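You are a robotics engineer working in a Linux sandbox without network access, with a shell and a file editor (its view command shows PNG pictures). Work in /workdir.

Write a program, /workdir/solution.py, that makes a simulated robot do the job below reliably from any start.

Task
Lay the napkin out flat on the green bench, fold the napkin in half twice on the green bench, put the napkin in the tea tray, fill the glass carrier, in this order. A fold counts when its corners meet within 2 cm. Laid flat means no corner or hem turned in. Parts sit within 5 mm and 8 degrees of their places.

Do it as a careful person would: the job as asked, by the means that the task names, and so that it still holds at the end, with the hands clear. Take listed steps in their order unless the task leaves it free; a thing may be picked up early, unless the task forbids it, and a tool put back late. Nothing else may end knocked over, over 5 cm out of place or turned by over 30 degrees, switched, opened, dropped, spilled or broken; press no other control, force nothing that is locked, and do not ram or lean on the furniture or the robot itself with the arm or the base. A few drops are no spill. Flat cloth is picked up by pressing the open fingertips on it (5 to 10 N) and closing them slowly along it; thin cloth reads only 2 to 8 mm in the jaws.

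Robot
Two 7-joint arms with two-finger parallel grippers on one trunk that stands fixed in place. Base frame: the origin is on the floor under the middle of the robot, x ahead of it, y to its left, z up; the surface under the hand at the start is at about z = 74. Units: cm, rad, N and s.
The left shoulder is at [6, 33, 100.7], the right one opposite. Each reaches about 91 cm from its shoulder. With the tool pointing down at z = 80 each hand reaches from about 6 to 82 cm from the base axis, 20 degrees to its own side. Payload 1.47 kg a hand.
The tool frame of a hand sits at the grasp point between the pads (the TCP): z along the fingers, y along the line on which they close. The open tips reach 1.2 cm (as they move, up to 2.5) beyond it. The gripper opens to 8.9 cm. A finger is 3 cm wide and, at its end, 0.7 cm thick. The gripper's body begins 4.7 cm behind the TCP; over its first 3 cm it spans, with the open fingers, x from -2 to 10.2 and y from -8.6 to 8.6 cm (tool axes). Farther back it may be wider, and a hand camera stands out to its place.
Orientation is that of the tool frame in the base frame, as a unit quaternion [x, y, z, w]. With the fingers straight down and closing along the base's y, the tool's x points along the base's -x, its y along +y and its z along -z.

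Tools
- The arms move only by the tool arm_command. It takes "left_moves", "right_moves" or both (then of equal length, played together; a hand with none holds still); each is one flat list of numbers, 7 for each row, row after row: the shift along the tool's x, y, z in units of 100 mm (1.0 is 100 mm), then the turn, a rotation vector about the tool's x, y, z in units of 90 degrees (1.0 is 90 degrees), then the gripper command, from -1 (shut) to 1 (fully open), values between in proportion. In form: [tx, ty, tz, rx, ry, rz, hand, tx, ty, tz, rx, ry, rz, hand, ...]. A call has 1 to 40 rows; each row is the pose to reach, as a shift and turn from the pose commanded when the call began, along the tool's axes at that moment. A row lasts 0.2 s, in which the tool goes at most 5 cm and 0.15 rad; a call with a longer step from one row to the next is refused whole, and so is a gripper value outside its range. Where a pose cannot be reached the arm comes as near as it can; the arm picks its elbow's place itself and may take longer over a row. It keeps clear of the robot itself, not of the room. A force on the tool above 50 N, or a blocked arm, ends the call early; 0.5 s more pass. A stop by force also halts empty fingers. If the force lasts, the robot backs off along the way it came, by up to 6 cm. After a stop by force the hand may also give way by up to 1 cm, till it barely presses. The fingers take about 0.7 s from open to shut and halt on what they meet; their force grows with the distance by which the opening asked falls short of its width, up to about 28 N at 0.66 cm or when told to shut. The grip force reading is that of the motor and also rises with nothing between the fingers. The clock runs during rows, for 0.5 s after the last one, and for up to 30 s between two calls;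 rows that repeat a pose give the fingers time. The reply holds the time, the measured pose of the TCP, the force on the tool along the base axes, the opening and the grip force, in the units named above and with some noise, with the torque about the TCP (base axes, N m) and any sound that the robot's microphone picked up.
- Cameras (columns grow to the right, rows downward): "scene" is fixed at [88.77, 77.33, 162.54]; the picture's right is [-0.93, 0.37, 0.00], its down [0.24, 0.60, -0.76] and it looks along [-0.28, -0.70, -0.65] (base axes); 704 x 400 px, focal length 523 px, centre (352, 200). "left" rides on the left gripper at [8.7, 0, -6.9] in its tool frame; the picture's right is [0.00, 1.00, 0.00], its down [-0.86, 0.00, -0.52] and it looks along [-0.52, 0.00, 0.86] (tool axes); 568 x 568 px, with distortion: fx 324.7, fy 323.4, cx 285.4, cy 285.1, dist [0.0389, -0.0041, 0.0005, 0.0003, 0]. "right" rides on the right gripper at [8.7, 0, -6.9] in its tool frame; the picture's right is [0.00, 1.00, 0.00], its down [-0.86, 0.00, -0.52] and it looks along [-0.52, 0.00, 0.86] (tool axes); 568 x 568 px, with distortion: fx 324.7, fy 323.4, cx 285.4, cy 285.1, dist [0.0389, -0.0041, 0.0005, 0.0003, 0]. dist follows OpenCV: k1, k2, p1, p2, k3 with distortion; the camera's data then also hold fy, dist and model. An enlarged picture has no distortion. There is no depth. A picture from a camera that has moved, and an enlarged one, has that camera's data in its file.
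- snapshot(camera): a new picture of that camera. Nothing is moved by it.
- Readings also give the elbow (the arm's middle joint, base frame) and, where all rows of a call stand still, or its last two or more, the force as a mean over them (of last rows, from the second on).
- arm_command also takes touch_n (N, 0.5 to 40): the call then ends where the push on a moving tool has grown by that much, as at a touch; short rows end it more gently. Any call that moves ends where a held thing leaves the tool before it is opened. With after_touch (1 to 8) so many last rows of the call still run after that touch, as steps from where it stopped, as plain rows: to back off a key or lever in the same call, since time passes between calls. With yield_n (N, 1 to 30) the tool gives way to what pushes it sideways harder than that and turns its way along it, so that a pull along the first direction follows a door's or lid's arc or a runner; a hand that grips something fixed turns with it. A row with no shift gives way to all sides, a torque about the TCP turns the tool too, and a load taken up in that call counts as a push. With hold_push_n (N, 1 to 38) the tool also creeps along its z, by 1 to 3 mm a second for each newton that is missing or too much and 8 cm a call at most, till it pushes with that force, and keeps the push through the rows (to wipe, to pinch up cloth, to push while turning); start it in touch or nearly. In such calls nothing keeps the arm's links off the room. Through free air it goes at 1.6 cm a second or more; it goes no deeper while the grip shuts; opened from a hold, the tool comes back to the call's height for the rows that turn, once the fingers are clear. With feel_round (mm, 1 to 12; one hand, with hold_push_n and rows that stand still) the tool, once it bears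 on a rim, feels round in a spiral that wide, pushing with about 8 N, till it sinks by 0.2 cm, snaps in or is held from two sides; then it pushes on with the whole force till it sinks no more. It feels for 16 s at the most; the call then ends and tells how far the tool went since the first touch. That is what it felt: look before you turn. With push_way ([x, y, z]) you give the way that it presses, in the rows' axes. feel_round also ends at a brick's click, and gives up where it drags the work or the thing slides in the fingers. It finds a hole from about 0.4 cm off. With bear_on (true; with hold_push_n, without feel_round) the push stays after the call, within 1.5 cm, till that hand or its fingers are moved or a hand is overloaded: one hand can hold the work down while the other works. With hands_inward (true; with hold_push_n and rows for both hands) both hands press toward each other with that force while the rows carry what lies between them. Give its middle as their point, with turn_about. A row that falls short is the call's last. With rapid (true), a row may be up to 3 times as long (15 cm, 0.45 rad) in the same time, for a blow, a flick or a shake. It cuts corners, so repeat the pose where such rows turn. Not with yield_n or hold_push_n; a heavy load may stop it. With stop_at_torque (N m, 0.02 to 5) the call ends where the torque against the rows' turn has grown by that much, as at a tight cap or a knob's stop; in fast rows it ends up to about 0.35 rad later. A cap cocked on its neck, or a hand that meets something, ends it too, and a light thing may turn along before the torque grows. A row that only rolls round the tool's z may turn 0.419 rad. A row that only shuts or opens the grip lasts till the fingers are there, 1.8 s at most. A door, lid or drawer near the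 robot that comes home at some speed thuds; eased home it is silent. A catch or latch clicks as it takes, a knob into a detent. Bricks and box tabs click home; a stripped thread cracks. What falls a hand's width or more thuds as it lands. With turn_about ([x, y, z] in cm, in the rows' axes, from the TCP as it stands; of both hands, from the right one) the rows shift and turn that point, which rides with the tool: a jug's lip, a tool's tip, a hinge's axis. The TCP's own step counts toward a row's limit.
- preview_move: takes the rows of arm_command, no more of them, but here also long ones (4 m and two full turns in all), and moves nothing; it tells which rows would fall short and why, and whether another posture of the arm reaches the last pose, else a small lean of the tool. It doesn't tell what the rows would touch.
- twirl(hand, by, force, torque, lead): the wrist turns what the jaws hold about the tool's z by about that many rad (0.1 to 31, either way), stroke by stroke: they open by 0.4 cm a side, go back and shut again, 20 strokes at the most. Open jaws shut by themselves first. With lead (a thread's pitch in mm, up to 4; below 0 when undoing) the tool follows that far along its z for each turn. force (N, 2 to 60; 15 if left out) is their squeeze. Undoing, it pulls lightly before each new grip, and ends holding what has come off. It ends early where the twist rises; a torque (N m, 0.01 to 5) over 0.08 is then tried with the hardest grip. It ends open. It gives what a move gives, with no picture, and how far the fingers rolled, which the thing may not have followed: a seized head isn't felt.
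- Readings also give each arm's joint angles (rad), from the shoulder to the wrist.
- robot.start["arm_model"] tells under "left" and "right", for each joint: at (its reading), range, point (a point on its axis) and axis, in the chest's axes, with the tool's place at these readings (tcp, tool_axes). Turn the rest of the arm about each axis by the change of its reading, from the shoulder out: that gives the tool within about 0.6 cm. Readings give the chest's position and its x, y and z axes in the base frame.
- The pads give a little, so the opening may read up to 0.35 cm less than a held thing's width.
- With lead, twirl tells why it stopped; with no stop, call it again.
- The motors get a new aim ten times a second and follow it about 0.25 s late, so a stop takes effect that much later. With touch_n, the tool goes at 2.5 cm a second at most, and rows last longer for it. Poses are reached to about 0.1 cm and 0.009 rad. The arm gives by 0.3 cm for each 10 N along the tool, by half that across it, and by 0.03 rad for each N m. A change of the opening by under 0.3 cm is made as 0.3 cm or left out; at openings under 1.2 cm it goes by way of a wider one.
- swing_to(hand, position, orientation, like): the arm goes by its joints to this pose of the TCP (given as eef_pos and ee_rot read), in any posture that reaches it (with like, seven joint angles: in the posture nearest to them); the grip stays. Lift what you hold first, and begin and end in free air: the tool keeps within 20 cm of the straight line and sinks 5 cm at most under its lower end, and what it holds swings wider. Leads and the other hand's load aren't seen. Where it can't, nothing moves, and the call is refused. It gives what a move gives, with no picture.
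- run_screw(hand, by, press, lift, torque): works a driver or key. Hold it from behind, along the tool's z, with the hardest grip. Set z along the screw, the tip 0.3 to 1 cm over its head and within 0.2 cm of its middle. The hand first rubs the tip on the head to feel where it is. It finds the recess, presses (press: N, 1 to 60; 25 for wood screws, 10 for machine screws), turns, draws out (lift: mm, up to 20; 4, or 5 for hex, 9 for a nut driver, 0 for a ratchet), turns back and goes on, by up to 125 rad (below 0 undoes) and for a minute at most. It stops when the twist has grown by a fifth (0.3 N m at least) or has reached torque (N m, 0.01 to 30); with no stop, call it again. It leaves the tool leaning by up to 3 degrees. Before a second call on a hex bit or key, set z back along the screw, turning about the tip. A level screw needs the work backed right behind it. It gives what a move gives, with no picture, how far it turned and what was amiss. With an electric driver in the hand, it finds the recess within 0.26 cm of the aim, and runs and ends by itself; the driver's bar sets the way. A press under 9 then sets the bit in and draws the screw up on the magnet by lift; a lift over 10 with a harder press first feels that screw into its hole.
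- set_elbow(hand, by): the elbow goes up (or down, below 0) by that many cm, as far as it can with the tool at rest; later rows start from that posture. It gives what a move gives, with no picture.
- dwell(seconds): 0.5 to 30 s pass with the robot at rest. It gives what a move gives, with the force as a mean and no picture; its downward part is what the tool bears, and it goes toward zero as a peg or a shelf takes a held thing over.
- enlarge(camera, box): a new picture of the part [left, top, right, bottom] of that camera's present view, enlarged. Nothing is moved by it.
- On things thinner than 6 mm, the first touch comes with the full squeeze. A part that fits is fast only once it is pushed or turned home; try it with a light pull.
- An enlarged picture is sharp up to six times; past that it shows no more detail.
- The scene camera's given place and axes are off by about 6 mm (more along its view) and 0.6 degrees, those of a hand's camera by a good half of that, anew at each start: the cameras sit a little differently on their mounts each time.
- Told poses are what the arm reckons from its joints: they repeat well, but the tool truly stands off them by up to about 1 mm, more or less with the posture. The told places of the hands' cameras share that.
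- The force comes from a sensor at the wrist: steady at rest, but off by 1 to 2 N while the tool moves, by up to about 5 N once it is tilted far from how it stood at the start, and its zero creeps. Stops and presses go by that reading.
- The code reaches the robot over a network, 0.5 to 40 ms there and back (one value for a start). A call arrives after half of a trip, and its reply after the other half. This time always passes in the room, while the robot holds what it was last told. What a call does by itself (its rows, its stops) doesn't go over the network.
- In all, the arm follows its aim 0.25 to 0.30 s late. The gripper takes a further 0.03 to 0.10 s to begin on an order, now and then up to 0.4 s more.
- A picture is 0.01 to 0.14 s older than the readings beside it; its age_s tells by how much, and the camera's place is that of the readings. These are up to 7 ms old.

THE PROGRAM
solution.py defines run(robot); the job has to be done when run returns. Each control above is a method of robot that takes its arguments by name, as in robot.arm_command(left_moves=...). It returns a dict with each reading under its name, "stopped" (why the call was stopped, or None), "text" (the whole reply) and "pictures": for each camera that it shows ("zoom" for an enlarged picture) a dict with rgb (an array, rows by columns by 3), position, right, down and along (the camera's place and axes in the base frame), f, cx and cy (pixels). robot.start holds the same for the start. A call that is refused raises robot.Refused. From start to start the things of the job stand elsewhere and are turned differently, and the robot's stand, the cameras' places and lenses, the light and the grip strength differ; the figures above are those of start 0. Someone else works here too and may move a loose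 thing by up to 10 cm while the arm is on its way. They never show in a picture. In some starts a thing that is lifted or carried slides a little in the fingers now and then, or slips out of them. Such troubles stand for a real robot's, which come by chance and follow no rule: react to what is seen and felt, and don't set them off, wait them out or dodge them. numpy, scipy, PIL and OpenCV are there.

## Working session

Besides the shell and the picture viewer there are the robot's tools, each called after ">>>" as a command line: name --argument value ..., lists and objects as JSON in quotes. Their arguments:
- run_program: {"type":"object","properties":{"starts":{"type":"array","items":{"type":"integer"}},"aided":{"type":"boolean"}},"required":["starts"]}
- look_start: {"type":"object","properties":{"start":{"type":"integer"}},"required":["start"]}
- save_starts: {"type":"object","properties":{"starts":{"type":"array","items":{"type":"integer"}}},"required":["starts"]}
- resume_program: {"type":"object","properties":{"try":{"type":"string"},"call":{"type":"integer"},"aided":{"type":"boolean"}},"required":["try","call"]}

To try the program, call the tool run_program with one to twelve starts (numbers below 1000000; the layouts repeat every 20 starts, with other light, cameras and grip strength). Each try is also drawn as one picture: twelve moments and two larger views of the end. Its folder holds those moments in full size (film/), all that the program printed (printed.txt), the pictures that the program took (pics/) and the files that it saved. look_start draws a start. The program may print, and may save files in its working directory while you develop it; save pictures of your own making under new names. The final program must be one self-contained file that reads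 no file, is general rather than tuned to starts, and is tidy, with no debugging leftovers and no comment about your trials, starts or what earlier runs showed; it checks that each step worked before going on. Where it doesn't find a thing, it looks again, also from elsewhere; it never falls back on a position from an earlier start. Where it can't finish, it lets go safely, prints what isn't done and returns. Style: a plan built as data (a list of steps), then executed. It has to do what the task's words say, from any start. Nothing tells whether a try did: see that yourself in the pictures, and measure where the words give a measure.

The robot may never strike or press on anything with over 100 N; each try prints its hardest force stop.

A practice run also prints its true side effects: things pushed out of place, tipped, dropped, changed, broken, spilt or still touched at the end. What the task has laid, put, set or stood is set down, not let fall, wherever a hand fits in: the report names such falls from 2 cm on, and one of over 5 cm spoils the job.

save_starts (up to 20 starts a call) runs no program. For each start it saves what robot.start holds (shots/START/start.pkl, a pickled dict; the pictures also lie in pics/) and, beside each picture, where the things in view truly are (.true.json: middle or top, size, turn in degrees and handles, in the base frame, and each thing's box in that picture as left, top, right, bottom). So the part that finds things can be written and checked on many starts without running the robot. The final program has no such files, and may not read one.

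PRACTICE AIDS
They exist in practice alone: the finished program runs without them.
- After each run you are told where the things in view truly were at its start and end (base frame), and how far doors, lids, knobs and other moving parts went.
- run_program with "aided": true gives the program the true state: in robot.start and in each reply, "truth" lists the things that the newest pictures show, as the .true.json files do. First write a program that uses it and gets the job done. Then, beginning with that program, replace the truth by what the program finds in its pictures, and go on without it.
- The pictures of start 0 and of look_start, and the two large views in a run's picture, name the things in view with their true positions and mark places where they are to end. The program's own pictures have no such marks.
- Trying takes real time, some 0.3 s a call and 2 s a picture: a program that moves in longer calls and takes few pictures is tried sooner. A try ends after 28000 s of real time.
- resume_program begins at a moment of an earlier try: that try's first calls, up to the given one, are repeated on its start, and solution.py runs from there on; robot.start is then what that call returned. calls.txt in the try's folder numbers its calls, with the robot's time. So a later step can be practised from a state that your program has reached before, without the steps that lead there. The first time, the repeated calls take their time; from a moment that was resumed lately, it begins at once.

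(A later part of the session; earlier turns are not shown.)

```bash
cd /workdir; cat parts/p9_fold.py
```

```text
# ---------------------------------------------------------------- folding the napkin and moving it
RUN = 23.0          # length of the drag that lays a fold down
FOLD_PINCH = 3.6    # opening of the jaws for the first fold; more layers take the widest


def are_workable(poses):
    return all(within_reach(*entry) for entry in poses.items()) and gap_between(poses) > 2.0


class Folder:
    """Folds the napkin by lifting it at its middle line and drawing it down with both halves trailing."""

    def __init__(self, arms, bench):
        self.arms, self.bench, self.fingers = arms, bench, Fingers(arms, bench)
        self.way = None             # heading from the napkin's middle to its newest fold

    def take(self, holds, pinch):
        if not self.fingers.approach(holds):
            raise Failure("the hands did not get over the napkin")
        if len(pinch(holds)) < len(holds):
            raise Failure("the pinch did not take")

    def carry(self, *stops, step):
        if self.arms.move(*stops, step=step) or not all(self.arms.holds(hand) for hand in stops[0]):
            raise Failure("the napkin slipped from the fingers or caught on something")

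    def drape_poses(self, holds, middle, way, height):
        """The poses of two hands that hold a fold across a way, with its middle at a place and height."""
        left, right = (holds[hand].pose.tip[:2] for hand in HANDS)
        turn = wrap(way - 90 - heading(left - right))
        half = (norm(left - right) / 2 - 0.15) * unit(way - 90)
        return {hand: tips_pose(hand, middle + SIDE[hand] * half, height, hold.pose.yaw + turn, 0.0,
                                turned(hold.pose.lean, turn)) for hand, hold in holds.items()}

    def runway(self, holds, wish, way, width):
        """The place nearest to a wish at which a drag along a way can end, with room for cloth and hands."""
        posts, pleat = self.bench.posts(), holds["left"].pose.grip / 2
        axes, best = unit(way + np.array([0, 90])), (np.inf, None)
        for shift in sorted(itertools.product(np.arange(-8, 9), np.arange(-3, 3.1, 0.5)), key=norm):
            end = wish + shift @ axes
            local = np.abs((posts[:, :2] - end) @ axes.T + ((RUN - pleat) / 2, 0)) - ((RUN + pleat) / 2 + 1, width / 2)
            room = (norm(np.maximum(local, 0)) + np.minimum(local.max(1), 0) - posts[:, 2]).min()
            cost = 0.2 * norm(shift) + max(0.0, 1.0 - room)
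            if cost >= best[0]:
                continue
            low = [self.drape_poses(holds, end + ahead * unit(way), way, 0.4) for ahead in (-4, 0, pleat + 0.5)]
            room = min(clearance(pose.but(grip=3.0), posts) for stop in low for pose in stop.values())
            cost += 4 * max(0.0, 0.9 - room)
            high = self.drape_poses(holds, end - RUN * unit(way), way, NAPKIN / 2 - pleat + 3)
            if cost < best[0] and room > 0.2 and all(map(are_workable, low + [high])):
                best = (cost, end)
        trace("   runway", best, wish)  # DBG
        return best[1]

    def drape(self, holds, end, way):
        """Let the napkin hang from its pleats, then draw it down toward end, flat enough to sweep the hems back."""
        arms, pleat = self.arms, holds["left"].pose.grip / 2
        left, right = (holds[hand].pose.tip[:2] for hand in HANDS)
        hang = NAPKIN / 2 - pleat
        swing = wrap(heading(left - right) + 90 - way)
        self.carry(*(self.drape_poses(holds, between((left + right) / 2, end - RUN * unit(way), share),
                                      way + (1 - share) * swing, height)
                     for share, height in ((0, 7), (0.4, hang), (1, hang + 3))), step=3.5)
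        arms.reading = arms.robot.dwell(seconds=1.0)
        trace_gaps("   hung way %.0f" % way)  # DBG
        self.carry(*(self.drape_poses(holds, end - rest * unit(way), way, height) for rest, height
                     in ((RUN - 1, hang + 1.2), (12, hang - 2.3), (0, 0.6))), step=2.0)
        trace_gaps("   landed")  # DBG
        self.lay_over(way, pleat)
        self.way, self.bench.napkin = way, end - (NAPKIN / 4 - pleat) * unit(way)

    def lay_over(self, way, pleat):
        """Open the jaws a little, push the standing pleats over forward and press them down."""
        poses = {hand: self.arms.pose(hand) for hand in HANDS}

        def shifted(ahead, up):
            return {hand: tips_pose(hand, pose.tip[:2] + ahead * unit(way), 0.35 + up, pose.yaw, 3.0, pose.lean)
                    for hand, pose in poses.items()}

        self.arms.move({**shifted(0, 0), "rows": 3}, shifted(0.5, 0.6 * pleat), shifted(1.5 + 0.6 * pleat, 0.45 * pleat),
                       shifted(1.5 + 0.7 * pleat, 0.1), step=0.9)
        self.arms.move(shifted(1.5 + 0.7 * pleat, 5.0))
        self.arms.withdraw()

    def fold_once(self):
        weaves = [cloth.weave for cloth in self.bench.see_both_ways()]
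        weaves = [weave for weave in weaves if weave and weave.rows == (10, 10)]
        trace("   weaves", [(w.crossings, w.at((0, 0))) for w in weaves])  # DBG
        if not weaves:
            raise Failure("the napkin does not lie smooth")
        centre, turn = self.bench.free_spot()
        for inside in (2.5, 3.5, 4.5):
            holds = {}
            for hand in HANDS:
                points = [(ahead + EXP["shift1"], SIDE[hand] * (NAPKIN / 2 - inside)) for ahead in (-3, 0, 3)]
                near, middle, far = np.mean([weave.at(points) for weave in weaves], 0)
                holds[hand] = self.fingers.pressing(hand, middle, heading(far - near) + 180 - 90 * SIDE[hand],
                                                    FOLD_PINCH, play=0.0)
            if None not in holds.values():
                end = self.runway(holds, centre - 14 * unit(turn), turn + 180, NAPKIN)
                if end is not None:
                    self.take(holds, self.fingers.pinch)
                    return self.drape(holds, end, turn + 180)
        raise Failure("there is no room for the first fold")

    def fold_again(self):
        cloths = self.bench.see_both_ways(36, BENCH + 0.4)
        dump_views("strip", cloths, self.way)  # DBG
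        at_fold, at_hems = (np.mean([cloth.middle_of_side(self.way + turn) for cloth in cloths], 0)
                            for turn in (0, 180))
        turn = np.mean([cloth.frame(self.way)[1] for cloth in cloths])
        back = EXP["shift2"] * unit(turn - 90)
        trace("   sides", at_fold, at_hems, turn)  # DBG
        for lean in (28, 31, 34):
            holds = {"left": self.fingers.pressing("left", at_fold - 2.4 * unit(turn) + back, turn - 180, OPEN, [lean], 0),
                     "right": self.fingers.pressing("right", at_hems + EXP["hem2"] * unit(turn) + back, turn, OPEN, [0], 0)}
            if None not in holds.values() and are_workable({hand: hold.pose for hand, hold in holds.items()}):
                middle = np.mean([hold.pose.tip[:2] for hold in holds.values()], 0)
                end = self.runway(holds, middle + 7 * unit(turn + 90), turn + 90, NAPKIN / 2 + 2)
                if end is not None:
                    self.take(holds, self.fingers.gather)
                    return self.drape(holds, end, turn + 90)
        raise Failure("there is no room for the second fold")

    def put_in_tray(self):
        """Gather the folded napkin beside its fold, draw it down into the tray and smooth it there."""
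        arms, tray = self.arms, self.bench.tray
        cloths = self.bench.see_both_ways(32, BENCH + 0.6)
        dump_views("stack", cloths, self.way)  # DBG
        middle, turn, size = (np.mean(values, 0) for values in zip(*(cloth.frame(self.way) for cloth in cloths)))
        offset = (size[0] / 2 - 1.6 - OPEN / 2) * unit(turn) + EXP["aside3"] * unit(turn + 90)
        hold = self.fingers.pressing("right", middle + offset, turn - 90, OPEN, play=0.0)
        if hold is None:
            raise Failure("there is no room to take the folded napkin")
        hold.way = turn     # the finger nearer to the corners stays where it is, so that they stay together
        self.take({"right": hold}, self.fingers.gather)
        swing = wrap(tray[2] - turn, 90)
        start, way = arms.pose("right"), turn + swing
        end = tray[:2] + turned(offset, swing) - OPEN / 2 * unit(way)

        def at(ahead, height, grip=0.0):
            return {"right": tips_pose("right", end + ahead * unit(way), TRAY_FLOOR - BENCH + height,
                                       hold.pose.yaw + swing, grip)}

        self.carry(*({"right": start.but(xy=start.xy - back * unit(turn)).over(height)}
                     for back, height in ((2, 4), (4, 10))), step=2.0)
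        trace_gaps("   up")  # DBG
        self.carry(at(-9, 9.5), step=3.0)
        self.carry(at(-4.5, 4.6), at(0, 0.8), step=1.0)
        trace_gaps("   landed")  # DBG
        arms.move(*({**at(grip / 2, height, grip), "rows": 2} for grip, height
                    in ((0, 0.55), (2.2, 0.3), (4.5, 0.15), (6.7, 0.1), (OPEN, 0.1), (OPEN, 0.1))))
        trace("   ironed", arms.force("right"), arms.pose("right").z)  # DBG
        arms.move(at(OPEN / 2, 5, OPEN), step=2.0)
        self.way, self.bench.napkin = way, tray[:2]

    def misfit(self, sizes, height, z):
        """By how much the napkin is larger or smaller than it would be if its edges met."""
        cloth = self.bench.see_napkin(height=height, z=z)
        trace_fold("fold1" if sizes[1] > 20 else "fold2" if z < BENCH + 0.8 else "tray", cloth, self.way)  # DBG
        return np.abs(cloth.frame(self.way)[2] - sizes).max()

    def check_strip(self):
        return "its edges do not meet" if self.misfit((17.0, 33.7), 36, BENCH + 0.4) > 1.3 else None

    def check_square(self):
        return "its edges do not meet" if self.misfit((17.2, 17.2), 30, BENCH + 0.6) > 1.5 else None

    def check_in_tray(self):
        return "its edges do not meet" if self.misfit((16.8, 17.2), 30, TRAY_FLOOR + 0.6) > 2.0 else None
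```

```bash
cd /workdir; cat parts/p7_pinch.py; cat parts/pb_plan.py; cat dev/x10.py
```

```text
# ---------------------------------------------------------------- pinching cloth
PINCH = 3.2                         # opening of the jaws for a pinch at a corner: a wider pleat turns the hem in
SPREAD = 0.6                        # the jaws open this much wider to draw the pleat flat again
ALONG, INSIDE = 2.2, 1.6            # the middle of that pinch: along one hem, and in from it
LEANS = sorted(range(-42, 43, 7), key=abs)


@dataclass(eq=False)
class Hold:
    """How a hand takes the napkin: its pose with the open fingertips on the cloth."""
    pose: Pose
    cost: float = 0.0
    tip: Tip = None
    way: float = None       # heading of the finger that moves; None if both close on the middle

    def outward(self, pose):
        """The way in which the moving finger opens when the hand is at a pose."""
        return np.zeros(2) if self.way is None else unit(self.way + pose.yaw - self.pose.yaw)

    def with_jaws(self, pose, grip):
        """A pose with the jaws opened or shut."""
        return pose.but(xy=pose.xy + self.outward(pose) * (grip - pose.grip) / 2, grip=grip)

    def carried_to(self, pose):
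        """The hold after the shut hand has carried it to a pose."""
        turn, pose = pose.yaw - self.pose.yaw, self.with_jaws(pose, self.pose.grip)
        tip = replace(self.tip, xy=pose.tip[:2] + turned(self.tip.xy - self.pose.tip[:2], turn),
                      hems=tuple(hem + turn for hem in self.tip.hems))
        return Hold(pose, 0.0, tip, self.way + turn)


class Fingers:
    """Pinches pleats in the napkin, and lets them go again."""

    def __init__(self, arms, bench):
        self.arms, self.bench = arms, bench

    def pressing(self, hand, xy, yaw, grip, leans=LEANS, play=2.0):
        """The most upright hold, if any, with both fingertips on the bench or in the tray and room for the hand."""
        posts, holds, tray = self.bench.posts(), [], self.bench.tray
        fingers = xy + np.linspace(-0.5, 0.5, 5)[:, None] * (grip + 1.4) * unit(yaw + 90)
        outside = square_distance(fingers, tray[:2], tray[2], TRAY_HALF)
        if outside.min() < 0 and outside.max() > -1:
            return None
        yaw = bearing(hand, xy) + (yaw - bearing(hand, xy)) % 360
        for lean in leans:
            pose = Pose(0, 0, 0, yaw, *(lean * unit(yaw)), grip).over(0, self.bench.surface(xy)).tip_at(xy)
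            ends = [pose.but(xy=pose.xy + side * play * unit(yaw + 90)) for side in (1, -1)]
            if len(holds) < 3 and all(within_reach(hand, end) for end in ends + [pose.over(6)]):
                room = clearance(pose, posts)
                holds.append(Hold(pose, abs(lean) / 20 + 2 * max(0.0, 1.0 - room) if room > 0.25 else np.inf))
        best = min(holds, key=lambda hold: hold.cost, default=None)
        return best if best and np.isfinite(best.cost) else None

    def options(self, hand, tip):
        """The ways for a hand to pinch a tip, with the jaws closing along one of its hems."""
        holds, wider = [], 0.0 if tip.is_corner or tip.missing is not None else 1.3
        for side, turn in itertools.product((0, 1), (90, 270)):
            hem = tip.hems[side]
            xy = tip.xy + (ALONG + 0.8 * wider) * unit(hem) + INSIDE * unit(hem + 90 - 180 * side)
            hold = self.pressing(hand, xy, hem + 180 + turn, PINCH + wider)
            if hold:
                cost = hold.cost + abs(hold.pose.yaw - 150) / 400 + 2 * tip.cramped[side]
                holds.append(Hold(hold.pose, cost, tip, hem + 180))
        return holds

    def aim(self, hand, hold):
        """The hold corrected by a close look, or None if the cloth is no longer there."""
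        cloth = Cloth(Map(self.arms.look(hand), hold.tip.xy, 12, BENCH + 0.2, cell=0.06))
        trace_cloth(cloth, "aim", [hold.tip.xy, hold.pose.tip[:2]])  # DBG
        if not cloth.found:
            return None
        tips = [tip for tip in cloth.tips() if tip.is_corner
                and norm(tip.xy - hold.tip.xy) < (2.5 if tip.match > 0.9 else 1.2)]
        places = np.array([tip.xy for tip in tips]) if tips else cloth.outline
        shift = places[norm(places - hold.tip.xy).argmin()] - hold.tip.xy
        trace("   aim", hand, shift, [round(t.match, 2) for t in tips])  # DBG
        if norm(shift) > 2.5:
            return None
        if not tips:        # an edge that stands off the bench shows aside
            shift = shift * (0.0 if hold.tip.is_corner else 0.5)
        aimed = replace(hold, tip=replace(hold.tip, xy=hold.tip.xy + shift),
                        pose=hold.pose.but(xy=hold.pose.xy + shift))
        return aimed if clearance(aimed.pose, self.bench.posts()) > 0.15 else hold

    def approach(self, holds):
        """Bring the hands over their holds."""
        return self.arms.travel({hand: hold.pose.over(5.5) for hand, hold in holds.items()})

    def touch_down(self, poses, thickness=0.05):
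        """Set the fingertips on the cloth. Returns the poses that the hands then have, or None."""
        if self.arms.move({hand: pose.raised(1.4) for hand, pose in poses.items()},
                          {**{hand: pose.raised(thickness) for hand, pose in poses.items()}, "step": 0.5}):
            return None
        return {hand: self.arms.pose(hand) for hand in poses}

    def pinch(self, holds):
        """Press the fingertips on the cloth, close them and lift a little. Returns the holds that took."""
        arms, down = self.arms, self.touch_down({hand: hold.pose for hand, hold in holds.items()})
        if down:
            shut = {hand: holds[hand].with_jaws(pose, 0.0) for hand, pose in down.items()}
            arms.move({**down, "rows": 3}, {**shut, "rows": 4}, hold_push_n=7)
        arms.move({hand: arms.pose(hand).raised(2.5) for hand in holds}, step=1.5)
        trace("   lifted", [arms.width(h) for h in holds])  # DBG
        weak = {hand: arms.pose(hand).but(grip=2.0) for hand in holds if arms.holds(hand) and arms.width(hand) < 0.1}
        if weak:
            arms.move({**weak, "rows": 2})
        return self.still_held(holds)

    def gather(self, holds):
        """Pinch several layers at once. The jaws shut off the bench, or they would squeeze the lowest one out."""
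        arms, down = self.arms, self.touch_down({hand: hold.pose for hand, hold in holds.items()}, 0.25)
        if down:
            near = {hand: holds[hand].with_jaws(pose, 1.8) for hand, pose in down.items()}
            arms.move({**down, "rows": 3}, {**near, "rows": 6}, hold_push_n=EXP["push2"])
            trace_gaps("   gathered %s" % [arms.width(h) for h in holds])  # DBG
            free = {hand: arms.pose(hand).raised(0.5) for hand in holds}
            arms.move(free, {hand: pose.but(grip=0.0) for hand, pose in free.items()})
            trace_gaps("   shut %s" % [arms.width(h) for h in holds])  # DBG
        return self.still_held(holds)

    def still_held(self, holds):
        return {hand: hold for hand, hold in holds.items() if self.arms.holds(hand)}

    def iron(self, holds, pull=0.0):
        """Press the pleats on the bench and open the fingers on them, which draws them flat; then pull."""
        arms = self.arms
        arms.move({hand: arms.pose(hand).over(0.1, self.bench.surface(arms.pose(hand).tip[:2])) for hand in holds},
                  step=0.8)
        down = {hand: arms.pose(hand) for hand in holds}
        spread = {hand: hold.with_jaws(down[hand], hold.pose.grip + SPREAD).but(z=down[hand].z - 0.25)
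                  for hand, hold in holds.items()}
        pulled = {hand: pose.but(xy=pose.xy + pull * holds[hand].outward(pose)) for hand, pose in spread.items()}
        arms.move({**down, "rows": 2}, {**spread, "rows": 4}, {**pulled, "step": 0.9}, hold_push_n=4)
        trace("   ironed", [(arms.pose(h).z, arms.force(h)) for h in holds])  # DBG
        arms.move({hand: arms.pose(hand).over(5) for hand in holds}, step=2.0)

    def stroke(self, strokes, push=4.0):
        """Press shut fingers on the cloth and slide it, each hand from one place to another."""
        poses = {}
        for hand, (start, end) in strokes.items():
            holds = [self.pressing(hand, start, yaw, 0.0) for yaw in range(0, 360, 30)]
            holds = [hold for hold in holds if hold and clearance(hold.pose.tip_at(end), self.bench.posts()) > 0.25]
            if holds:
                poses[hand] = min(holds, key=lambda hold: hold.cost + abs(hold.pose.yaw - 150) / 100).pose
        trace("   stroke", {h: (strokes[h][1] - strokes[h][0], p.numbers[3:6]) for h, p in poses.items()})  # DBG
        arms = self.arms
        if poses and arms.travel({hand: pose.over(4) for hand, pose in poses.items()}):
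            down = self.touch_down(poses)
            if down:
                arms.move({**down, "rows": 3}, {**{hand: pose.tip_at(strokes[hand][1]) for hand, pose in down.items()},
                                                "step": 0.8}, hold_push_n=push)
                trace("   stroked", [arms.force(h) for h in poses])  # DBG
            arms.move({hand: arms.pose(hand).raised(3) for hand in poses}, step=1.5)

    def give_up(self):
        """Lower whatever cloth is still held as far as there is room, and let it go."""
        arms, low = self.arms, {}
        for hand in filter(arms.holds, HANDS):
            pose, posts = arms.pose(hand), self.bench.posts()
            low[hand] = next((pose.over(height) for height in (1, 3, 6, 10, 15)
                              if clearance(pose.over(height).but(grip=3), posts) > 1), pose)
        if low:
            arms.move(low, step=3.0)
            arms.move({**{hand: arms.pose(hand).but(grip=3.0) for hand in low}, "rows": 2})


# ---------------------------------------------------------------- the plan
@dataclass
class Step:
    """A part of the job. Its check returns what is amiss, if anything."""
    name: str
    act: object
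    check: object = None
    back_to: str = None     # the step to begin again with when it goes wrong; by default itself
    tries: int = 3


def make_plan(spreader, folder, loader):
    room = "make room for the napkin"
    return [Step(room, loader.make_room),
            Step("lay the napkin out flat", spreader.lay_flat, None, room),
            Step("fold the napkin in half", folder.fold_once, folder.check_strip, room, EXP["tries"]),
            Step("fold the napkin in half again", folder.fold_again, folder.check_square, room, EXP["tries"]),
            Step("put the napkin in the tray", folder.put_in_tray, folder.check_in_tray, room, EXP["tries"]),
            *(Step(f"stand glass {number} in the carrier", loader.load_glass) for number in (1, 2, 3, 4))]


def execute(plan, bench, let_go):
    """Do the steps in order, going back where one fails. Returns what is not done."""
    names, amiss, index = [step.name for step in plan], {}, 0
    while index < len(plan):
        step = plan[index]
        try:
            if not bench.known:
                bench.survey()
            step.act()
            amiss[step.name], stuck = step.check and step.check(), False
        except (Failure, bench.arms.robot.Refused) as failure:
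            amiss[step.name], stuck = str(failure), True
            let_go()
            bench.known &= not isinstance(failure, Moved)
        print(f"{step.name}: {amiss[step.name] or 'done'}")
        trace("STEP", step.name, ":", amiss[step.name])  # DBG
        step.tries -= bool(amiss[step.name])
        if DBG["t"] > EXP["until"] and index < 5: step.tries = 0  # DBG
        if amiss[step.name] and step.tries > 0:
            index = names.index(step.back_to or step.name)
        elif stuck:
            break
        else:
            index += 1
    return [name for name in names[:index] if amiss[name]] + names[index:]


def run(robot):
    arms = Arms(robot)
    bench = Bench(arms)
    spreader, folder, loader = Spreader(arms, bench), Folder(arms, bench), Loader(arms, bench)

    def let_go():
        loader.give_up()
        spreader.fingers.give_up()

    undone = execute(make_plan(spreader, folder, loader), bench, let_go)
    for hand in HANDS:
        arms.park(hand)
    print("Not done: " + "; ".join(undone) if undone else "The job is done.")
import os,random
EXP=dict(tries=9,until=560,shift1=0.0,shift2=0.0,hem2=1.0,push2=10,aside3=1.5,skew=0.6)
def run(robot):
    v=int(os.getcwd().split('start')[-1]); robot=Spy(robot); rnd=random.Random(v)
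    arms=Arms(robot); bench=Bench(arms); S=Spreader(arms,bench); F=Folder(arms,bench); L=Loader(arms,bench); fails=0
    while fails<8 and DBG['t']<EXP['until']:
        try:
            if not bench.known: bench.survey()
            EXP.update(hem2=rnd.choice([0.8,1.4]),push2=rnd.choice([8,10]),aside3=rnd.choice([1.0,2.5])); trace('EXP',EXP)
            L.make_room(); S.lay_flat(); trace('DONE lay_flat'); trace('FLAT',0,own().tolist())
            F.fold_once(); trace('CHECK',F.check_strip())
            F.fold_again(); trace('CHECK',F.check_square())
            C=own()
            if norm(C[:,None]-C).max()<4:
                F.put_in_tray(); trace('CHECK',F.check_in_tray())
                dump_views('tray',bench.see_both_ways(30,TRAY_FLOOR+0.6),F.way)
            else: dump_views('stack',bench.see_both_ways(32,BENCH+0.6),F.way)
            if DBG['t']>EXP['until']-130: break
        except Failure as e:
            trace('FAIL',e); fails+=1; L.give_up(); S.fingers.give_up(); S.held={}
            if isinstance(e,Moved): bench.known=False
```

```bash
cd /workdir; cat parts/p8_napkin.py
```

```text
# ---------------------------------------------------------------- laying the napkin out
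BACK = 0.7          # a hand lands this far inward, so that the cloth outside its fingers is not turned under


@dataclass
class Lay:
    """A way to lay the napkin down: the holds, the heading of the drag and the hands' yaws in it."""
    holds: dict
    cost: float
    by_hem: bool = False    # whether the holds are the two ends of one hem
    way: float = None
    yaws: dict = None


def are_neighbours(a, b):
    """Whether two tips look like the two ends of one hem."""
    return (a.missing is not None and b.missing is not None
            or a.is_corner and b.is_corner and sum(a.stripes + b.stripes) % 2 == 1
            and 20 < norm(a.xy - b.xy) < NAPKIN + 2.5)


def shared_hem(tip, other):
    """Which hem of a corner leads to its neighbour: by the stripes, or else by the way that it points."""
    if tip.missing is None and sum(tip.stripes) == 1:
        return tip.stripes.index(sum(other.stripes) // 2)
    return min((0, 1), key=lambda side: abs(wrap(heading(other.xy - tip.xy) - tip.hems[side])))


class Spreader:
    """Lifts the napkin by the best corners in sight and drags it down onto the bench, till it lies flat."""

    def __init__(self, arms, bench):
        self.arms, self.bench, self.fingers = arms, bench, Fingers(arms, bench)
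        self.held = {}              # the holds that hands still have
        self.failed = []            # where a pinch came to nothing
        self.used = []              # where the hands let go after the last lay by a hem
        self.repeats = 0            # how often in a row that hem was used
        self.flings = 0             # how often the napkin was laid down since it was last let go
        self.centre, self.turn = None, 0.0

    def lay_flat(self):
        self.held, smoothed, strokes = {}, False, 0
        for attempt in range(60):
            free = "left" if "right" in self.held else "right"
            cloth = self.bench.see_napkin(free, whole=not self.held)
            self.centre, self.turn = self.bench.free_spot()
            if smoothed and cloth.stray() < (0.9 if attempt < 14 else 1.1):
                strokes += 1
                if strokes > 2 or not self.unshear(cloth):
                    return
                continue
            if DBG["t"] > EXP["until"]: break  # DBG
            smoothed = not smoothed and not self.held and cloth.area > 0.88 * NAPKIN ** 2
            if smoothed:
                self.square_up(cloth)
                continue
            lay = self.choose(cloth)
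            if self.held and self.flings < 2 and not (lay and lay.by_hem):
                self.lay_by_one()
            elif lay and self.flings < 7 and all(lay.holds.get(hand) is self.held[hand] for hand in self.held):
                self.take_and_lay(lay)
            elif self.held:
                self.let_go(self.held)
            else:
                raise Failure("no part of the napkin is in reach")
        raise Failure("the napkin did not come to lie flat")

    def let_go(self, hands, pull=0.0):
        self.fingers.iron({hand: self.held.pop(hand) for hand in list(hands)}, pull)
        self.flings *= bool(self.held)

    def note_holds(self):
        self.held = {hand: hold.carried_to(self.arms.pose(hand))
                     for hand, hold in self.fingers.still_held(self.held).items()}

    def take_and_lay(self, lay):
        new = {hand: hold for hand, hold in lay.holds.items() if hand not in self.held}
        self.repeats = self.repeats + 1 if self.is_used(lay.holds) else 1
        reached = self.fingers.approach(new)
        aimed = {hand: self.fingers.aim(hand, hold) if reached else None for hand, hold in new.items()}
        if None not in aimed.values():
            self.held.update(self.fingers.pinch(aimed))
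        self.note_holds()
        self.failed += [hold.pose.xy for hand, hold in new.items() if hand not in self.held
                        and (aimed[hand] is None or None not in aimed.values())]
        if len(self.held) == len(lay.holds):
            self.failed, self.used = [], []
            if len(lay.holds) == 1 or not self.lay_by_two(replace(lay, holds=self.held)) and self.held:
                self.lay_by_one()
            self.bench.napkin = self.centre

    def square_up(self, cloth):
        """Press on the corners, two at a time, and draw them out to those of a square."""
        tips = cloth.corners()
        corners = np.array([tip.xy for tip in tips])
        centre = corners.mean(0)
        turn = wrap(heading(corners - centre) - (135, 225, 315, 45)).mean()
        ahead = np.clip((self.centre - centre) @ unit(turn), -5, 5)
        goals = square(centre + ahead * unit(turn), turn, NAPKIN / 2 + 0.3)
        inward = square(0, turn, -1) * [[1.1 if tip.missing < 0.9 else 2.4] for tip in tips]
        for ends, way in [((0, 1), turn + 180), ((3, 2), turn)][::-1 if ahead > 0 else 1]:
            self.fingers.stroke({hand: (corners[end] + inward[end], goals[end] + inward[end] + 0.2 * unit(way))
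                                 for hand, end in zip(HANDS, ends)})
            corners, ahead = corners + ahead * unit(turn), 0.0

    def unshear(self, cloth):
        """Draw out the shorter diagonal of a napkin that lies askew, as it would fold askew. False if it doesn't."""
        corners = cloth.weave.at(square(0, 0, NAPKIN / 2))
        skew = norm(corners[0] - corners[2]) - norm(corners[1] - corners[3])
        trace("   skew", skew)  # DBG
        if abs(skew) < EXP["skew"]:
            return False
        ways = unit(heading(corners - corners.mean(0)))
        starts = corners - 4.5 * ways
        self.fingers.stroke({hand: (starts[end], starts[end] + (abs(skew) / 4 + 0.6) * ways[end])
                             for hand, end in zip(HANDS, (3, 1) if skew > 0 else (0, 2))}, 6)
        return True

    def is_used(self, holds):
        return all(any(norm(hold.tip.xy - place) < 9 for place in self.used) for hold in holds.values())

    def pairs(self, cloth):
        """Pairs of tips to lift the napkin by, each with a price; a tip and None for one hand."""
        own = [hold.tip for hold in self.held.values()]
        tips = own + [tip for tip in cloth.tips() if all(norm(tip.xy - other.xy) > 9 for other in own)]
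        if cloth.area > 0.72 * NAPKIN ** 2:
            corners = [next((tip for tip in own if norm(tip.xy - corner.xy) < 7), corner)
                       for corner in cloth.corners()]
            for a, b in zip(corners, np.roll(corners, 1)):
                alike = a.is_corner and b.is_corner and sum(a.stripes + b.stripes) % 2 == 0
                doubts = [-1.0 if 0.7 < (tip.missing or 0.0) < 1.6 else tip.doubt for tip in (a, b)]
                if are_neighbours(a, b):
                    yield sum(doubts) + 2 * alike + max(0.0, 32 - norm(a.xy - b.xy)) / 2, a, b
        for a, b in itertools.product([tip for tip in tips if tip.is_corner or tip in own], tips + cloth.edges()):
            apart = norm(a.xy - b.xy)
            if are_neighbours(a, b):
                yield 2 + a.doubt + b.doubt + max(0.0, 32 - apart) / 3, a, b
            elif 25 < apart < 48:
                yield 16 + a.doubt + b.doubt / 2 + max(0.0, 36 - apart) / 3 + b.opening / 30, a, b
        for tip in [] if own else tips + cloth.edges():
            yield 30 + (tip.doubt if tip.is_corner else 20 - norm(tip.xy - cloth.centre) / 3), tip, None

    def choose(self, cloth):
        """The cheapest lay that the arms can do, or None."""
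        best = Lay({}, np.inf)
        for price, a, b in sorted(self.pairs(cloth), key=lambda pair: pair[0]):
            for ends in ((a, b), (b, a)):
                tips = {hand: tip for hand, tip in zip(HANDS, ends) if tip is not None}
                kept = {hand: hold for hand, hold in self.held.items() if tips[hand] is hold.tip}
                cost = price + 4 * ("right" not in tips) + 5 * (len(kept) < len(self.held))
                if b is not None:
                    swing = abs(wrap(heading(ends[0].xy - ends[1].xy) - 90))
                    cost += swing / 60 if swing < 150 else np.inf
                if cost >= best.cost:
                    continue
                options = [[kept[hand]] if hand in kept else self.fingers.options(hand, tip)
                           for hand, tip in tips.items()]
                lays = [self.priced(dict(zip(tips, holds)), cost, cloth) for holds in itertools.product(*options)]
                for lay in sorted(lays, key=lambda lay: lay.cost):
                    if lay.cost < best.cost and (b is None or self.path(lay)):
                        best = lay
        if best.holds: trace("holds", best.cost, best.way, "hem" if best.by_hem else "any", {h: (k.tip.xy, round(k.tip.match, 2), k.tip.stripes, k.pose.numbers[3:6].round(), round(k.way)) for h, k in best.holds.items()}, best.yaws)  # DBG
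        return best if best.holds else None

    def priced(self, holds, cost, cloth):
        """The lay that goes with some holds. Jaws that close across the hem would crease all of it."""
        cost += sum(hold.cost + sum(3 for place in self.failed if norm(hold.pose.xy - place) < 2)
                    for hold in holds.values())
        # If a hem did not get the napkin open, it may be a fold that only looks like one.
        cost += (1.5 if cloth.area > 0.93 * NAPKIN ** 2 else 5.0) * self.repeats * self.is_used(holds)
        if len(holds) == 1:
            return Lay(holds, cost)
        left, right = (holds[hand].tip for hand in HANDS)
        across, by_hem = 90 + wrap(heading(left.xy - right.xy) - 90), are_neighbours(left, right)
        inward = (cloth.centre - left.xy) @ unit(across - 90) > 0
        if by_hem and shared_hem(left, right) != shared_hem(right, left):
            inward = shared_hem(left, right) == 0
        way, yaws = self.turn + 180 * inward, {}
        for hand, tip, other, side in zip(HANDS, (left, right), (right, left), (1, -1)):
            turn = self.turn + 90 - across
            if by_hem:      # the corner's own hem turns into the line between the hands
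                turn += wrap(heading(other.xy - tip.xy) - tip.hems[shared_hem(tip, other)])
            wanted = holds[hand].pose.yaw + turn
            limits = bearing(hand, self.centre + 13 * side * unit(self.turn + 90)) + np.array([42, 318])
            yaws[hand] = float(np.clip(wanted, *limits))
            cost += (abs(wanted - yaws[hand]) + abs(wrap(yaws[hand] - self.turn, 180))) / 30 + abs(turn) / 300
        return Lay(holds, cost, by_hem, way, yaws)

    def path(self, lay, span=None):
        """The stops that lift the napkin by two holds and those that lay it down; None if there is no way."""
        holds, way, line = lay.holds, lay.way, self.turn + 90
        shut = {hand: hold.with_jaws(hold.pose, 0.0) for hand, hold in holds.items()}
        left, right = (shut[hand].tip[:2] for hand in HANDS)
        span = span or float(np.clip(norm(left - right) - 1.0, 20.0, 28.0))
        outside = np.array([turned(holds[hand].tip.xy - shut[hand].tip[:2], lay.yaws[hand] - shut[hand].yaw)
                            for hand in HANDS]) * lay.by_hem
        ahead, aside = np.clip(outside @ unit(way), 1.5, 4.0), -outside.mean(0) @ unit(line)
        length = 30.0 - ahead.mean() if lay.by_hem else 30.0
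        offsets = {hand: side * span / 2 * unit(line) + (ahead.mean() - gap) * unit(way)
                   for hand, side, gap in zip(HANDS, (1, -1), ahead)}

        def poses(middle, height, turn=0.0, yaws=lay.yaws):
            return {hand: tips_pose(hand, middle + turned(offset, turn), height, yaws[hand])
                    for hand, offset in offsets.items()}

        for shift in sorted(np.arange(-3, 5, 0.5), key=abs):
            end = self.centre + (NAPKIN / 2 - ahead.mean()) * unit(way) + (aside - shift) * unit(line)
            landing = {hand: self.landing(hand, holds[hand], end + offsets[hand], lay.yaws[hand]) for hand in holds}
            if None not in landing.values():
                break
        else:
            return None
        run = next((run for run in range(40, 26, -1) if (end - run * unit(way))[0] > 24 and all(
            within_reach(*entry) for entry in poses(end - run * unit(way), length + 3).items())), None)
        if run is None:
            return None
        rise = [{hand: leant_to_reach(hand, pose.over(12)) for hand, pose in shut.items()}]
        for share in (0.33, 0.66, 1):
            rise.append(poses(between((left + right) / 2, self.centre + aside * unit(line), share),
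                              min(length + 5, between(18, 1.6 * length, share)),
                              (1 - share) * wrap(heading(left - right) - line),
                              {hand: between(shut[hand].yaw, lay.yaws[hand], share) for hand in holds}))
        # The hanging napkin is swung outward and drawn back fast, so that its lower hem lands trailing.
        swing = ((run, length + 3, max(2, round((run - 14) / 8.5))), (run - 11, length + 2, 1),
                 (0.6 * run - 1, length - 9, 1), (0.2 * run + 5, 12, 1))
        down = [{**poses(end - rest * unit(way), height), "rows": rows, "step": 14.8}
                for rest, height, rows in swing]
        landed = {hand: pose.over(0.6).but(xy=pose.xy - BACK * holds[hand].outward(pose))
                  for hand, pose in landing.items()}
        down += [{**{hand: pose.over(4) for hand, pose in landing.items()}, "step": 2.5}, {**landed, "step": 1.2}]
        opened = {hand: hold.pose for hand, hold in holds.items()}
        coming = [{**opened, hand: leant_to_reach(hand, opened[hand].over(height))}
                  for hand in HANDS for height in (6, 18) if holds[HANDS[hand == "left"]] in self.held.values()
                  and hand not in self.held]
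        if min(gap_between(stop) for stop in [opened, shut, *coming, *rise, down[0], landed]) < 2.0:
            return None
        self.run = run  # DBG
        return rise, down

    def landing(self, hand, hold, xy, yaw):
        """The pose, if any, in which a shut hand can press its pleat on the bench at xy and open."""
        opened = hold.with_jaws(Pose(*xy, 0, yaw, grip=0.0), hold.pose.grip + SPREAD)
        room = self.fingers.pressing(hand, opened.xy, yaw, opened.grip)
        fits = room and abs(room.pose.yaw - yaw) < 1 and self.bench.surface(xy) == BENCH
        return hold.with_jaws(room.pose, 0.0) if fits else None

    def lay_by_two(self, lay):
        """Let the napkin hang from both hands, draw it taut and drag it down. False if that went wrong."""
        arms, line = self.arms, unit(self.turn + 90)
        path = self.path(lay)
        done = path is not None and not arms.move(*path[0]) and all(map(arms.holds, HANDS))
        if done:
            arms.move({hand: arms.pose(hand).but(xy=arms.pose(hand).xy + 7 * side * line)
                       for hand, side in zip(HANDS, (1, -1))}, step=1.0, touch_n=2.5)
            taut = (arms.pose("left").tip - arms.pose("right").tip)[:2] @ line
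            trace("   taut", taut, "run", self.run, [arms.width(h) for h in HANDS])  # DBG
            trace_truth("   hung")  # DBG
            rise, down = self.path(lay, float(np.clip(taut - 0.8, 20.0, 31.0))) or path
            done = not arms.move(rise[-1], *down, fast=True) and all(map(arms.holds, HANDS))
            trace_truth("   laid %s" % [arms.pose(h).tip[:2].round(1) for h in HANDS])  # DBG
        self.note_holds()
        if done and lay.by_hem:
            self.used = [hold.tip.xy for hold in self.held.values()]
            self.let_go(HANDS, BACK + 0.8)
        elif done:
            best = max(HANDS, key=lambda hand: self.held[hand].tip.match)
            self.flings += 2
            self.let_go([hand for hand in HANDS if hand != best or not self.held[best].tip.is_corner])
        elif len(self.held) == 2:
            self.fingers.give_up()
            self.held = {}
        return done

    def lay_by_one(self):
        """Let the napkin hang from one hand and drag it down slantwise, for the other hand to take."""
        (hand, hold), = self.held.items()
        arms, side = self.arms, SIDE[hand]
        other, length = HANDS[hand == "left"], 43.5
        way = self.turn + 180 - side * (28 if hand == "right" else 12)
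        end = self.centre + 13.5 * unit(self.turn + 180) + side * (11 if hand == "right" else 6) * unit(self.turn + 90)
        yaw = hold.pose.yaw + wrap(way - hold.tip.outward + (0, 70, -70)[self.flings % 3])
        yaw = np.clip(yaw, *(bearing(hand, end) + np.array([50, 310])))
        self.flings += 1
        run = next((run for run in range(54, 30, -1)
                    if within_reach(hand, tips_pose(hand, end - run * unit(way), length + 1.5, yaw))), 30)
        arms.park(other)
        start = arms.pose(hand)
        stopped = arms.move({hand: leant_to_reach(hand, start.but(z=start.z + 12))},
                            {hand: tips_pose(hand, self.centre, length + 4, yaw)}, step=7.0, fast=True)
        down = [{hand: tips_pose(hand, end - rest * unit(way), height, yaw), "step": step} for rest, height, step
                in ((run, length + 1.5, 11), (run / 2 + 2, length / 2 + 3, 11), (6, 6, 11), (0, 4, 2.5))]
        stopped = stopped or arms.move(*down, fast=True)
        trace_truth("   kite %s run %d" % (self.flings, run))  # DBG
        self.note_holds()
        if stopped:
            self.fingers.give_up()
            self.held = {}
```

```bash
cd /workdir; cat parts/p5_arms.py
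```

```text
# ---------------------------------------------------------------- poses of a hand
@dataclass(frozen=True)
class Pose:
    """A hand's pose. The jaws close across yaw; lean is the way the fingers point off the vertical."""
    x: float
    y: float
    z: float
    yaw: float = 90.0
    lean_x: float = 0.0
    lean_y: float = 0.0
    grip: float = OPEN

    @property
    def xy(self):
        return np.array([self.x, self.y])

    @property
    def place(self):
        return np.array([self.x, self.y, self.z])

    @property
    def lean(self):
        return np.array([self.lean_x, self.lean_y])

    @cached_property
    def axes(self):
        tilt = cv2.Rodrigues(np.radians([self.lean_y, -self.lean_x, 0.0]))[0]
        cos, sin = unit(self.yaw)
        return tilt @ np.array([[-cos, -sin, 0], [-sin, cos, 0], [0, 0, -1]])

    @property
    def tip(self):
        """The point between the fingertips."""
        return self.place + tip_length(self.grip) * self.axes[:, 2]

    @property
    def numbers(self):
        return np.array([self.x, self.y, self.z, self.yaw, self.lean_x, self.lean_y, self.grip])

    def but(self, xy=None, lean=None, **changes):
        if xy is not None:
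            changes.update(x=xy[0], y=xy[1])
        if lean is not None:
            changes.update(lean_x=lean[0], lean_y=lean[1])
        return replace(self, **changes)

    def raised(self, height):
        return self.but(z=self.z + height)

    def over(self, height, surface=BENCH):
        """The same pose with the lowest point of the fingertips that high over a surface."""
        down = np.abs(self.axes[2])
        return self.but(z=surface + height + down @ [1.0, self.grip / 2 + 0.5, tip_length(self.grip)])

    def tip_at(self, xy):
        """The same pose with the point between the fingertips over xy."""
        return self.but(xy=xy - tip_length(self.grip) * self.axes[:2, 2])


def tip_length(grip):
    """How far the fingertips reach beyond the TCP."""
    return np.interp(grip, (0, 2, 4.5, 6, 7.5, OPEN), (2.55, 2.55, 2.4, 2.15, 1.75, 1.2))


def wrist_of(hand, pose):
    along = pose.axes[:, 2]
    flange = pose.place - 24.7 * along
    across = SHOULDER[hand] - flange
    across = across - (across @ along) * along
    return flange + 7.6 * across / norm(across)


def bearing(hand, xy):
    return heading(xy - SHOULDER[hand][:2])


def elbow_of(hand, wrist):
    """The place of the elbow when it stands straight up between shoulder and wrist."""
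    span = norm(wrist - SHOULDER[hand])
    way = (wrist - SHOULDER[hand]) / span
    up = np.array([0, 0, 1.0]) - way[2] * way
    along = np.clip((span ** 2 + 29.8 ** 2 - 35.1 ** 2) / (2 * span), -29.8, 29.8)
    return SHOULDER[hand] + along * way + math.sqrt(29.8 ** 2 - along ** 2) * up / norm(up)


def within_reach(hand, pose):
    """Whether the arm takes this pose: wrist bent, last joint inside its range, camera off the bench."""
    wrist = wrist_of(hand, pose)
    forearm = wrist - elbow_of(hand, wrist)
    return (14 < norm(wrist - SHOULDER[hand]) < 62.7 and forearm @ pose.axes[:, 2] < 0.9 * norm(forearm)
            and norm((wrist - SHOULDER[hand])[:2]) > 10 and norm(pose.xy - SHOULDER[hand][:2]) > 24
            and 22 < pose.yaw - bearing(hand, pose.xy) < 338
            and pose.z + pose.axes[2] @ (10.9, 0, -6.3) > BENCH + 1.8)


def leant_to_reach(hand, pose):
    """The pose with as much outward lean added as the arm needs to reach it."""
    for extra in range(0, 60, 2):
        leant = pose.but(lean=pose.lean + extra * unit(bearing(hand, pose.xy)))
        if norm(wrist_of(hand, leant) - SHOULDER[hand]) < 61.5 or norm(leant.lean) > 52:
            break
    return leant


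def tips_pose(hand, xy, height, yaw, grip=0.0, lean=(0, 0)):
    """The pose that has the fingertips this high over xy, leaning outward if the reach asks for it."""
    for extra in range(0, 60, 2):
        pose = Pose(0, 0, 0, yaw, *(lean + extra * unit(bearing(hand, xy))), grip).over(height).tip_at(xy)
        if norm(wrist_of(hand, pose) - SHOULDER[hand]) < 61.5 or norm(pose.lean) > 52:
            break
    return pose


def hand_points(pose):
    """Points that fill the shape of the fingers, the gripper and its camera."""
    half, tip = pose.grip / 2, tip_length(pose.grip)
    flare = 5.0 + 0.8 * half
    boxes = [((-2.3, 2.3), (-flare, flare), (-8, -4.4)), ((-3.7, 3.7), (-5.2, 5.2), (-15, -8)),
             ((-5.6, -3.7), (-2.5, 2.5), (-12, -7.7)), ((7.4, 10.9), (-1.5, 1.5), (-10, -6.3)),
             ((3.7, 9), (0, 0), (-12, -12))]
    for side in (-1, 1):
        boxes += [((-1.5, 1.5), (side * half, side * (half + 0.7)), (tip - 0.8, tip)),
                  ((-1.5, 1.5), (side * half, side * (half + 1.4)), (-1.5, tip - 0.8)),
                  ((-1.8, 1.8), (side * half, side * (half + 3.0)), (-4.4, -2.5))]
    points = [np.stack(np.meshgrid(*[np.linspace(a, b, 1 + math.ceil(abs(b - a) / 1.6)) for a, b in box]), -1)
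              for box in boxes]
    return pose.place + np.vstack([box.reshape(-1, 3) for box in points]) @ pose.axes.T


def arm_points(hand, pose):
    """Points along the middle of the wrist and the forearm, with the elbow up."""
    wrist = wrist_of(hand, pose)
    stem = pose.place - np.arange(16, 29, 3)[:, None] * pose.axes[:, 2]
    return np.vstack([stem, np.linspace(wrist, elbow_of(hand, wrist), 12)])


def gap_between(poses):
    """The least distance between the two arms."""
    parts = [[(hand_points(poses[hand]), 0.3), (arm_points(hand, poses[hand]), 5.0)] for hand in HANDS]
    return min(cKDTree(a).query(b)[0].min() - ra - rb for (a, ra), (b, rb) in itertools.product(*parts))


def leant_apart(poses):
    """Poses with the wrists leant to their own sides, as far as is needed to keep the arms apart."""
    for extra in range(0, 36, 4):
        leant = {hand: leant_to_reach(hand, pose.but(lean_y=pose.lean_y - extra * SIDE[hand]))
                 for hand, pose in poses.items()}
        if len(poses) < 2 or gap_between(leant) > 6:
            break
    return leant


def clearance(pose, posts):
    """The least distance of a hand from upright cylinders, given as rows (x, y, radius, top)."""
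    points = hand_points(pose)[:, None]
    beside, above = norm(points[..., :2] - posts[:, :2]) - posts[:, 2], points[..., 2] - posts[:, 3]
    outside = np.hypot(np.maximum(beside, 0), np.maximum(above, 0))
    return (outside + np.minimum(np.maximum(beside, above), 0)).min(initial=99.0)


# ---------------------------------------------------------------- moving the arms
class Arms:
    """Moves both arms through poses and keeps their newest readings."""

    def __init__(self, robot):
        self.robot, self.reading = robot, robot.start
        self.grip = {hand: self.width(hand) if robot.start[hand + "_gripper_force"] < 8 else 0.0
                     for hand in HANDS}
        self.mounts = {hand: np.zeros(6) for hand in HANDS}
        self.aside = {"left": 36.0, "right": -45.0}     # y at which an idle hand waits

    def width(self, hand):
        return self.reading[hand + "_gripper_width"]

    def holds(self, hand):
        """Whether a hand is shut on something."""
        return self.grip[hand] == 0 and self.width(hand) > 0.07

    def force(self, hand):
        return np.array(self.reading[hand + "_wrist_force"])

    def pose(self, hand):
        place = np.array(self.reading[hand + "_eef_pos"], float)
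        axes = Rotation.from_quat(self.reading[hand + "_ee_rot"]).as_matrix()
        lean = axes[:2, 2] / np.sinc(np.arccos(np.clip(-axes[2, 2], -1, 1)) / np.pi) * 180 / np.pi
        yaw = -heading((Pose(0, 0, 0, 0, *lean).axes.T @ axes)[:2, 0])
        roll = np.degrees(self.reading[hand + "_joint angles"][6]) * SIDE[hand]
        rough = bearing(hand, place[:2]) + 180 + roll
        return Pose(*place, rough + wrap(yaw - rough), *lean, self.grip[hand])

    def look(self, hand):
        return View(self.robot.snapshot(camera=hand)["pictures"][hand], self.mounts[hand])

    def move(self, *stops, step=4.5, fast=False, **options):
        """Go through stops, each a dict of poses by hand, with "step" for its own cm per row.

        Returns why the move was stopped, or None.
        """
        now = {hand: self.pose(hand).numbers for hand in HANDS if any(hand in stop for stop in stops)}
        rows = []
        for stop in stops:
            goal = {hand: stop[hand].numbers if hand in stop else now[hand] for hand in now}
            count = stop.get("rows", 1)
            for hand in now:
                change = goal[hand] - now[hand]
                count = max(count, math.ceil(norm(change[:3]) / stop.get("step", 9.0 if fast else step)),
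                            math.ceil(norm(change[3:6]) / (20 if fast else 7.5)))
            rows += [{hand: Pose(*(now[hand] + (goal[hand] - now[hand]) * (k + 1) / count)) for hand in now}
                     for k in range(count)]
            now = goal
        while rows:
            count = 1
            while count < min(len(rows), 40) and all(
                    np.abs(pose.numbers - rows[0][hand].numbers)[3:6].sum() < 150
                    for hand, pose in rows[count].items()):
                count += 1
            part, rows = rows[:count], rows[count:]
            moves = {hand + "_moves": [number for row in part for number in self.row(hand, row[hand])]
                     for hand in now}
            try:
                self.reading = self.robot.arm_command(**moves, **options, **({"rapid": True} if fast else {}))
            except self.robot.Refused as refusal:
                trace("refused", refusal)  # DBG
                return str(refusal)
            trace_move(self, part[-1])  # DBG
            self.grip.update({hand: pose.grip for hand, pose in part[-1].items()})
            if self.reading["stopped"]:
                return self.reading["stopped"]
            if "out of reach" in self.reading["text"]:
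                return "out of reach"
        return None

    def row(self, hand, goal):
        """A pose as a row of arm_command."""
        now = self.pose(hand)
        turn = Rotation.from_matrix(now.axes.T @ goal.axes).as_rotvec()
        numbers = [*((goal.place - now.place) @ now.axes / 10), *(turn / (np.pi / 2)),
                   np.clip(2 * goal.grip / OPEN - 1, -1, 1)]
        return [float(number) for number in numbers]

    def arrived(self, poses, slack=0.5):
        return all(norm(self.pose(hand).place - pose.place) < slack
                   and norm((self.pose(hand).numbers - pose.numbers)[3:6]) < 4 for hand, pose in poses.items())

    def untwist(self, hand):
        """Swing an arm whose joints have drifted back to the posture with the elbow straight up."""
        joints = self.reading[hand + "_joint angles"]
        if self.holds(hand) or abs(joints[2]) < 0.7 and abs(joints[4]) < 1.4 and joints[5] > 0:
            return
        pose, side = self.pose(hand), SIDE[hand]
        way = bearing(hand, pose.xy)
        pose = pose.but(z=max(pose.z, CLEAR + 4), yaw=np.clip(pose.yaw, way + 40, way + 320))
        pose = leant_to_reach(hand, pose)
        like = np.radians([-side * way, 0, 0, 120, 0, 70, side * (pose.yaw - way - 180)])
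        try:
            self.reading = self.robot.swing_to(hand=hand, position=pose.place.tolist(), like=like.tolist(),
                                               orientation=Rotation.from_matrix(pose.axes).as_quat().tolist())
            trace_move(self, {hand: pose})  # DBG
        except self.robot.Refused as refusal:
            trace("refused swing", refusal)  # DBG
            return

    def least_gap(self, *stops):
        """The least distance between the arms on the way through stops."""
        now, gaps = {hand: self.pose(hand) for hand in HANDS}, []
        for stop in stops:
            goal = {**now, **stop}
            gaps += [gap_between({hand: Pose(*between(now[hand].numbers, goal[hand].numbers, share))
                                  for hand in HANDS}) for share in np.linspace(0, 1, 7)[1:]]
            now = goal
        return min(gaps)

    def route(self, poses):
        """Stops that lead to poses and keep the arms apart, by a bow to the side if need be; or None."""
        now = {hand: self.pose(hand) for hand in HANDS}
        need = min(5.0, gap_between(now), max(1.5, gap_between({**now, **poses}))) - 0.5
        for bow in (0, 8, 16):
            wide = [{hand: leant_to_reach(hand, ends[hand].but(y=ends[hand].y + bow * SIDE[hand]))
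                     for hand in poses} for ends in (now, poses)]
            stops = wide * bool(bow) + [poses]
            if self.least_gap(*stops) > need:
                return stops
        trace("   no route", self.least_gap(poses), need)  # DBG
        return None

    def withdraw(self):
        """Raise both hands, after drawing the left one out from under the right arm if it is there."""
        left, right = (self.pose(hand) for hand in HANDS)

        def stops(aside):
            drawn = {"left": left.but(y=left.y + aside, z=left.z + aside / 4), "right": right.raised(aside / 2)}
            return drawn, {hand: leant_to_reach(hand, pose.but(z=CLEAR)) for hand, pose in drawn.items()}

        self.move(*max(map(stops, (0, 8, 16, 24)), key=lambda way: min(4.0, self.least_gap(*way))), step=4.0)

    def park(self, hand):
        """Take a hand to the side, out of the other hand's way."""
        pose = Pose(38, self.aside[hand], CLEAR + 8, np.clip(self.pose(hand).yaw, 60, 270), grip=self.grip[hand])
        if norm(self.pose(hand).place - pose.place) > 2:
            self.travel({hand: pose}, make_way=False)

    def travel(self, poses, make_way=True):
        """Take hands to poses, over everything on the bench. Returns whether they got there."""
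        high = poses
        if any(pose.z < CLEAR for pose in poses.values()):
            high = leant_apart({hand: pose.but(z=max(pose.z, CLEAR)) for hand, pose in poses.items()})
        for _ in range(2):
            low = {hand: self.pose(hand) for hand in poses if self.pose(hand).z < CLEAR - 0.5}
            if low:
                self.move(leant_apart({hand: pose.but(z=CLEAR) for hand, pose in low.items()}), fast=True)
            for hand in HANDS:
                if make_way and hand not in poses and not self.holds(hand) and self.least_gap(high, poses) < 12:
                    self.park(hand)
            for hand in poses:
                self.untwist(hand)
            stops = self.route(high)
            if stops is None:
                return False
            if high != poses:
                stops += [high, {**poses, "step": 5.0}]
            if self.move(*stops, fast=True) is None and self.arrived(poses):
                return True
        return False
```

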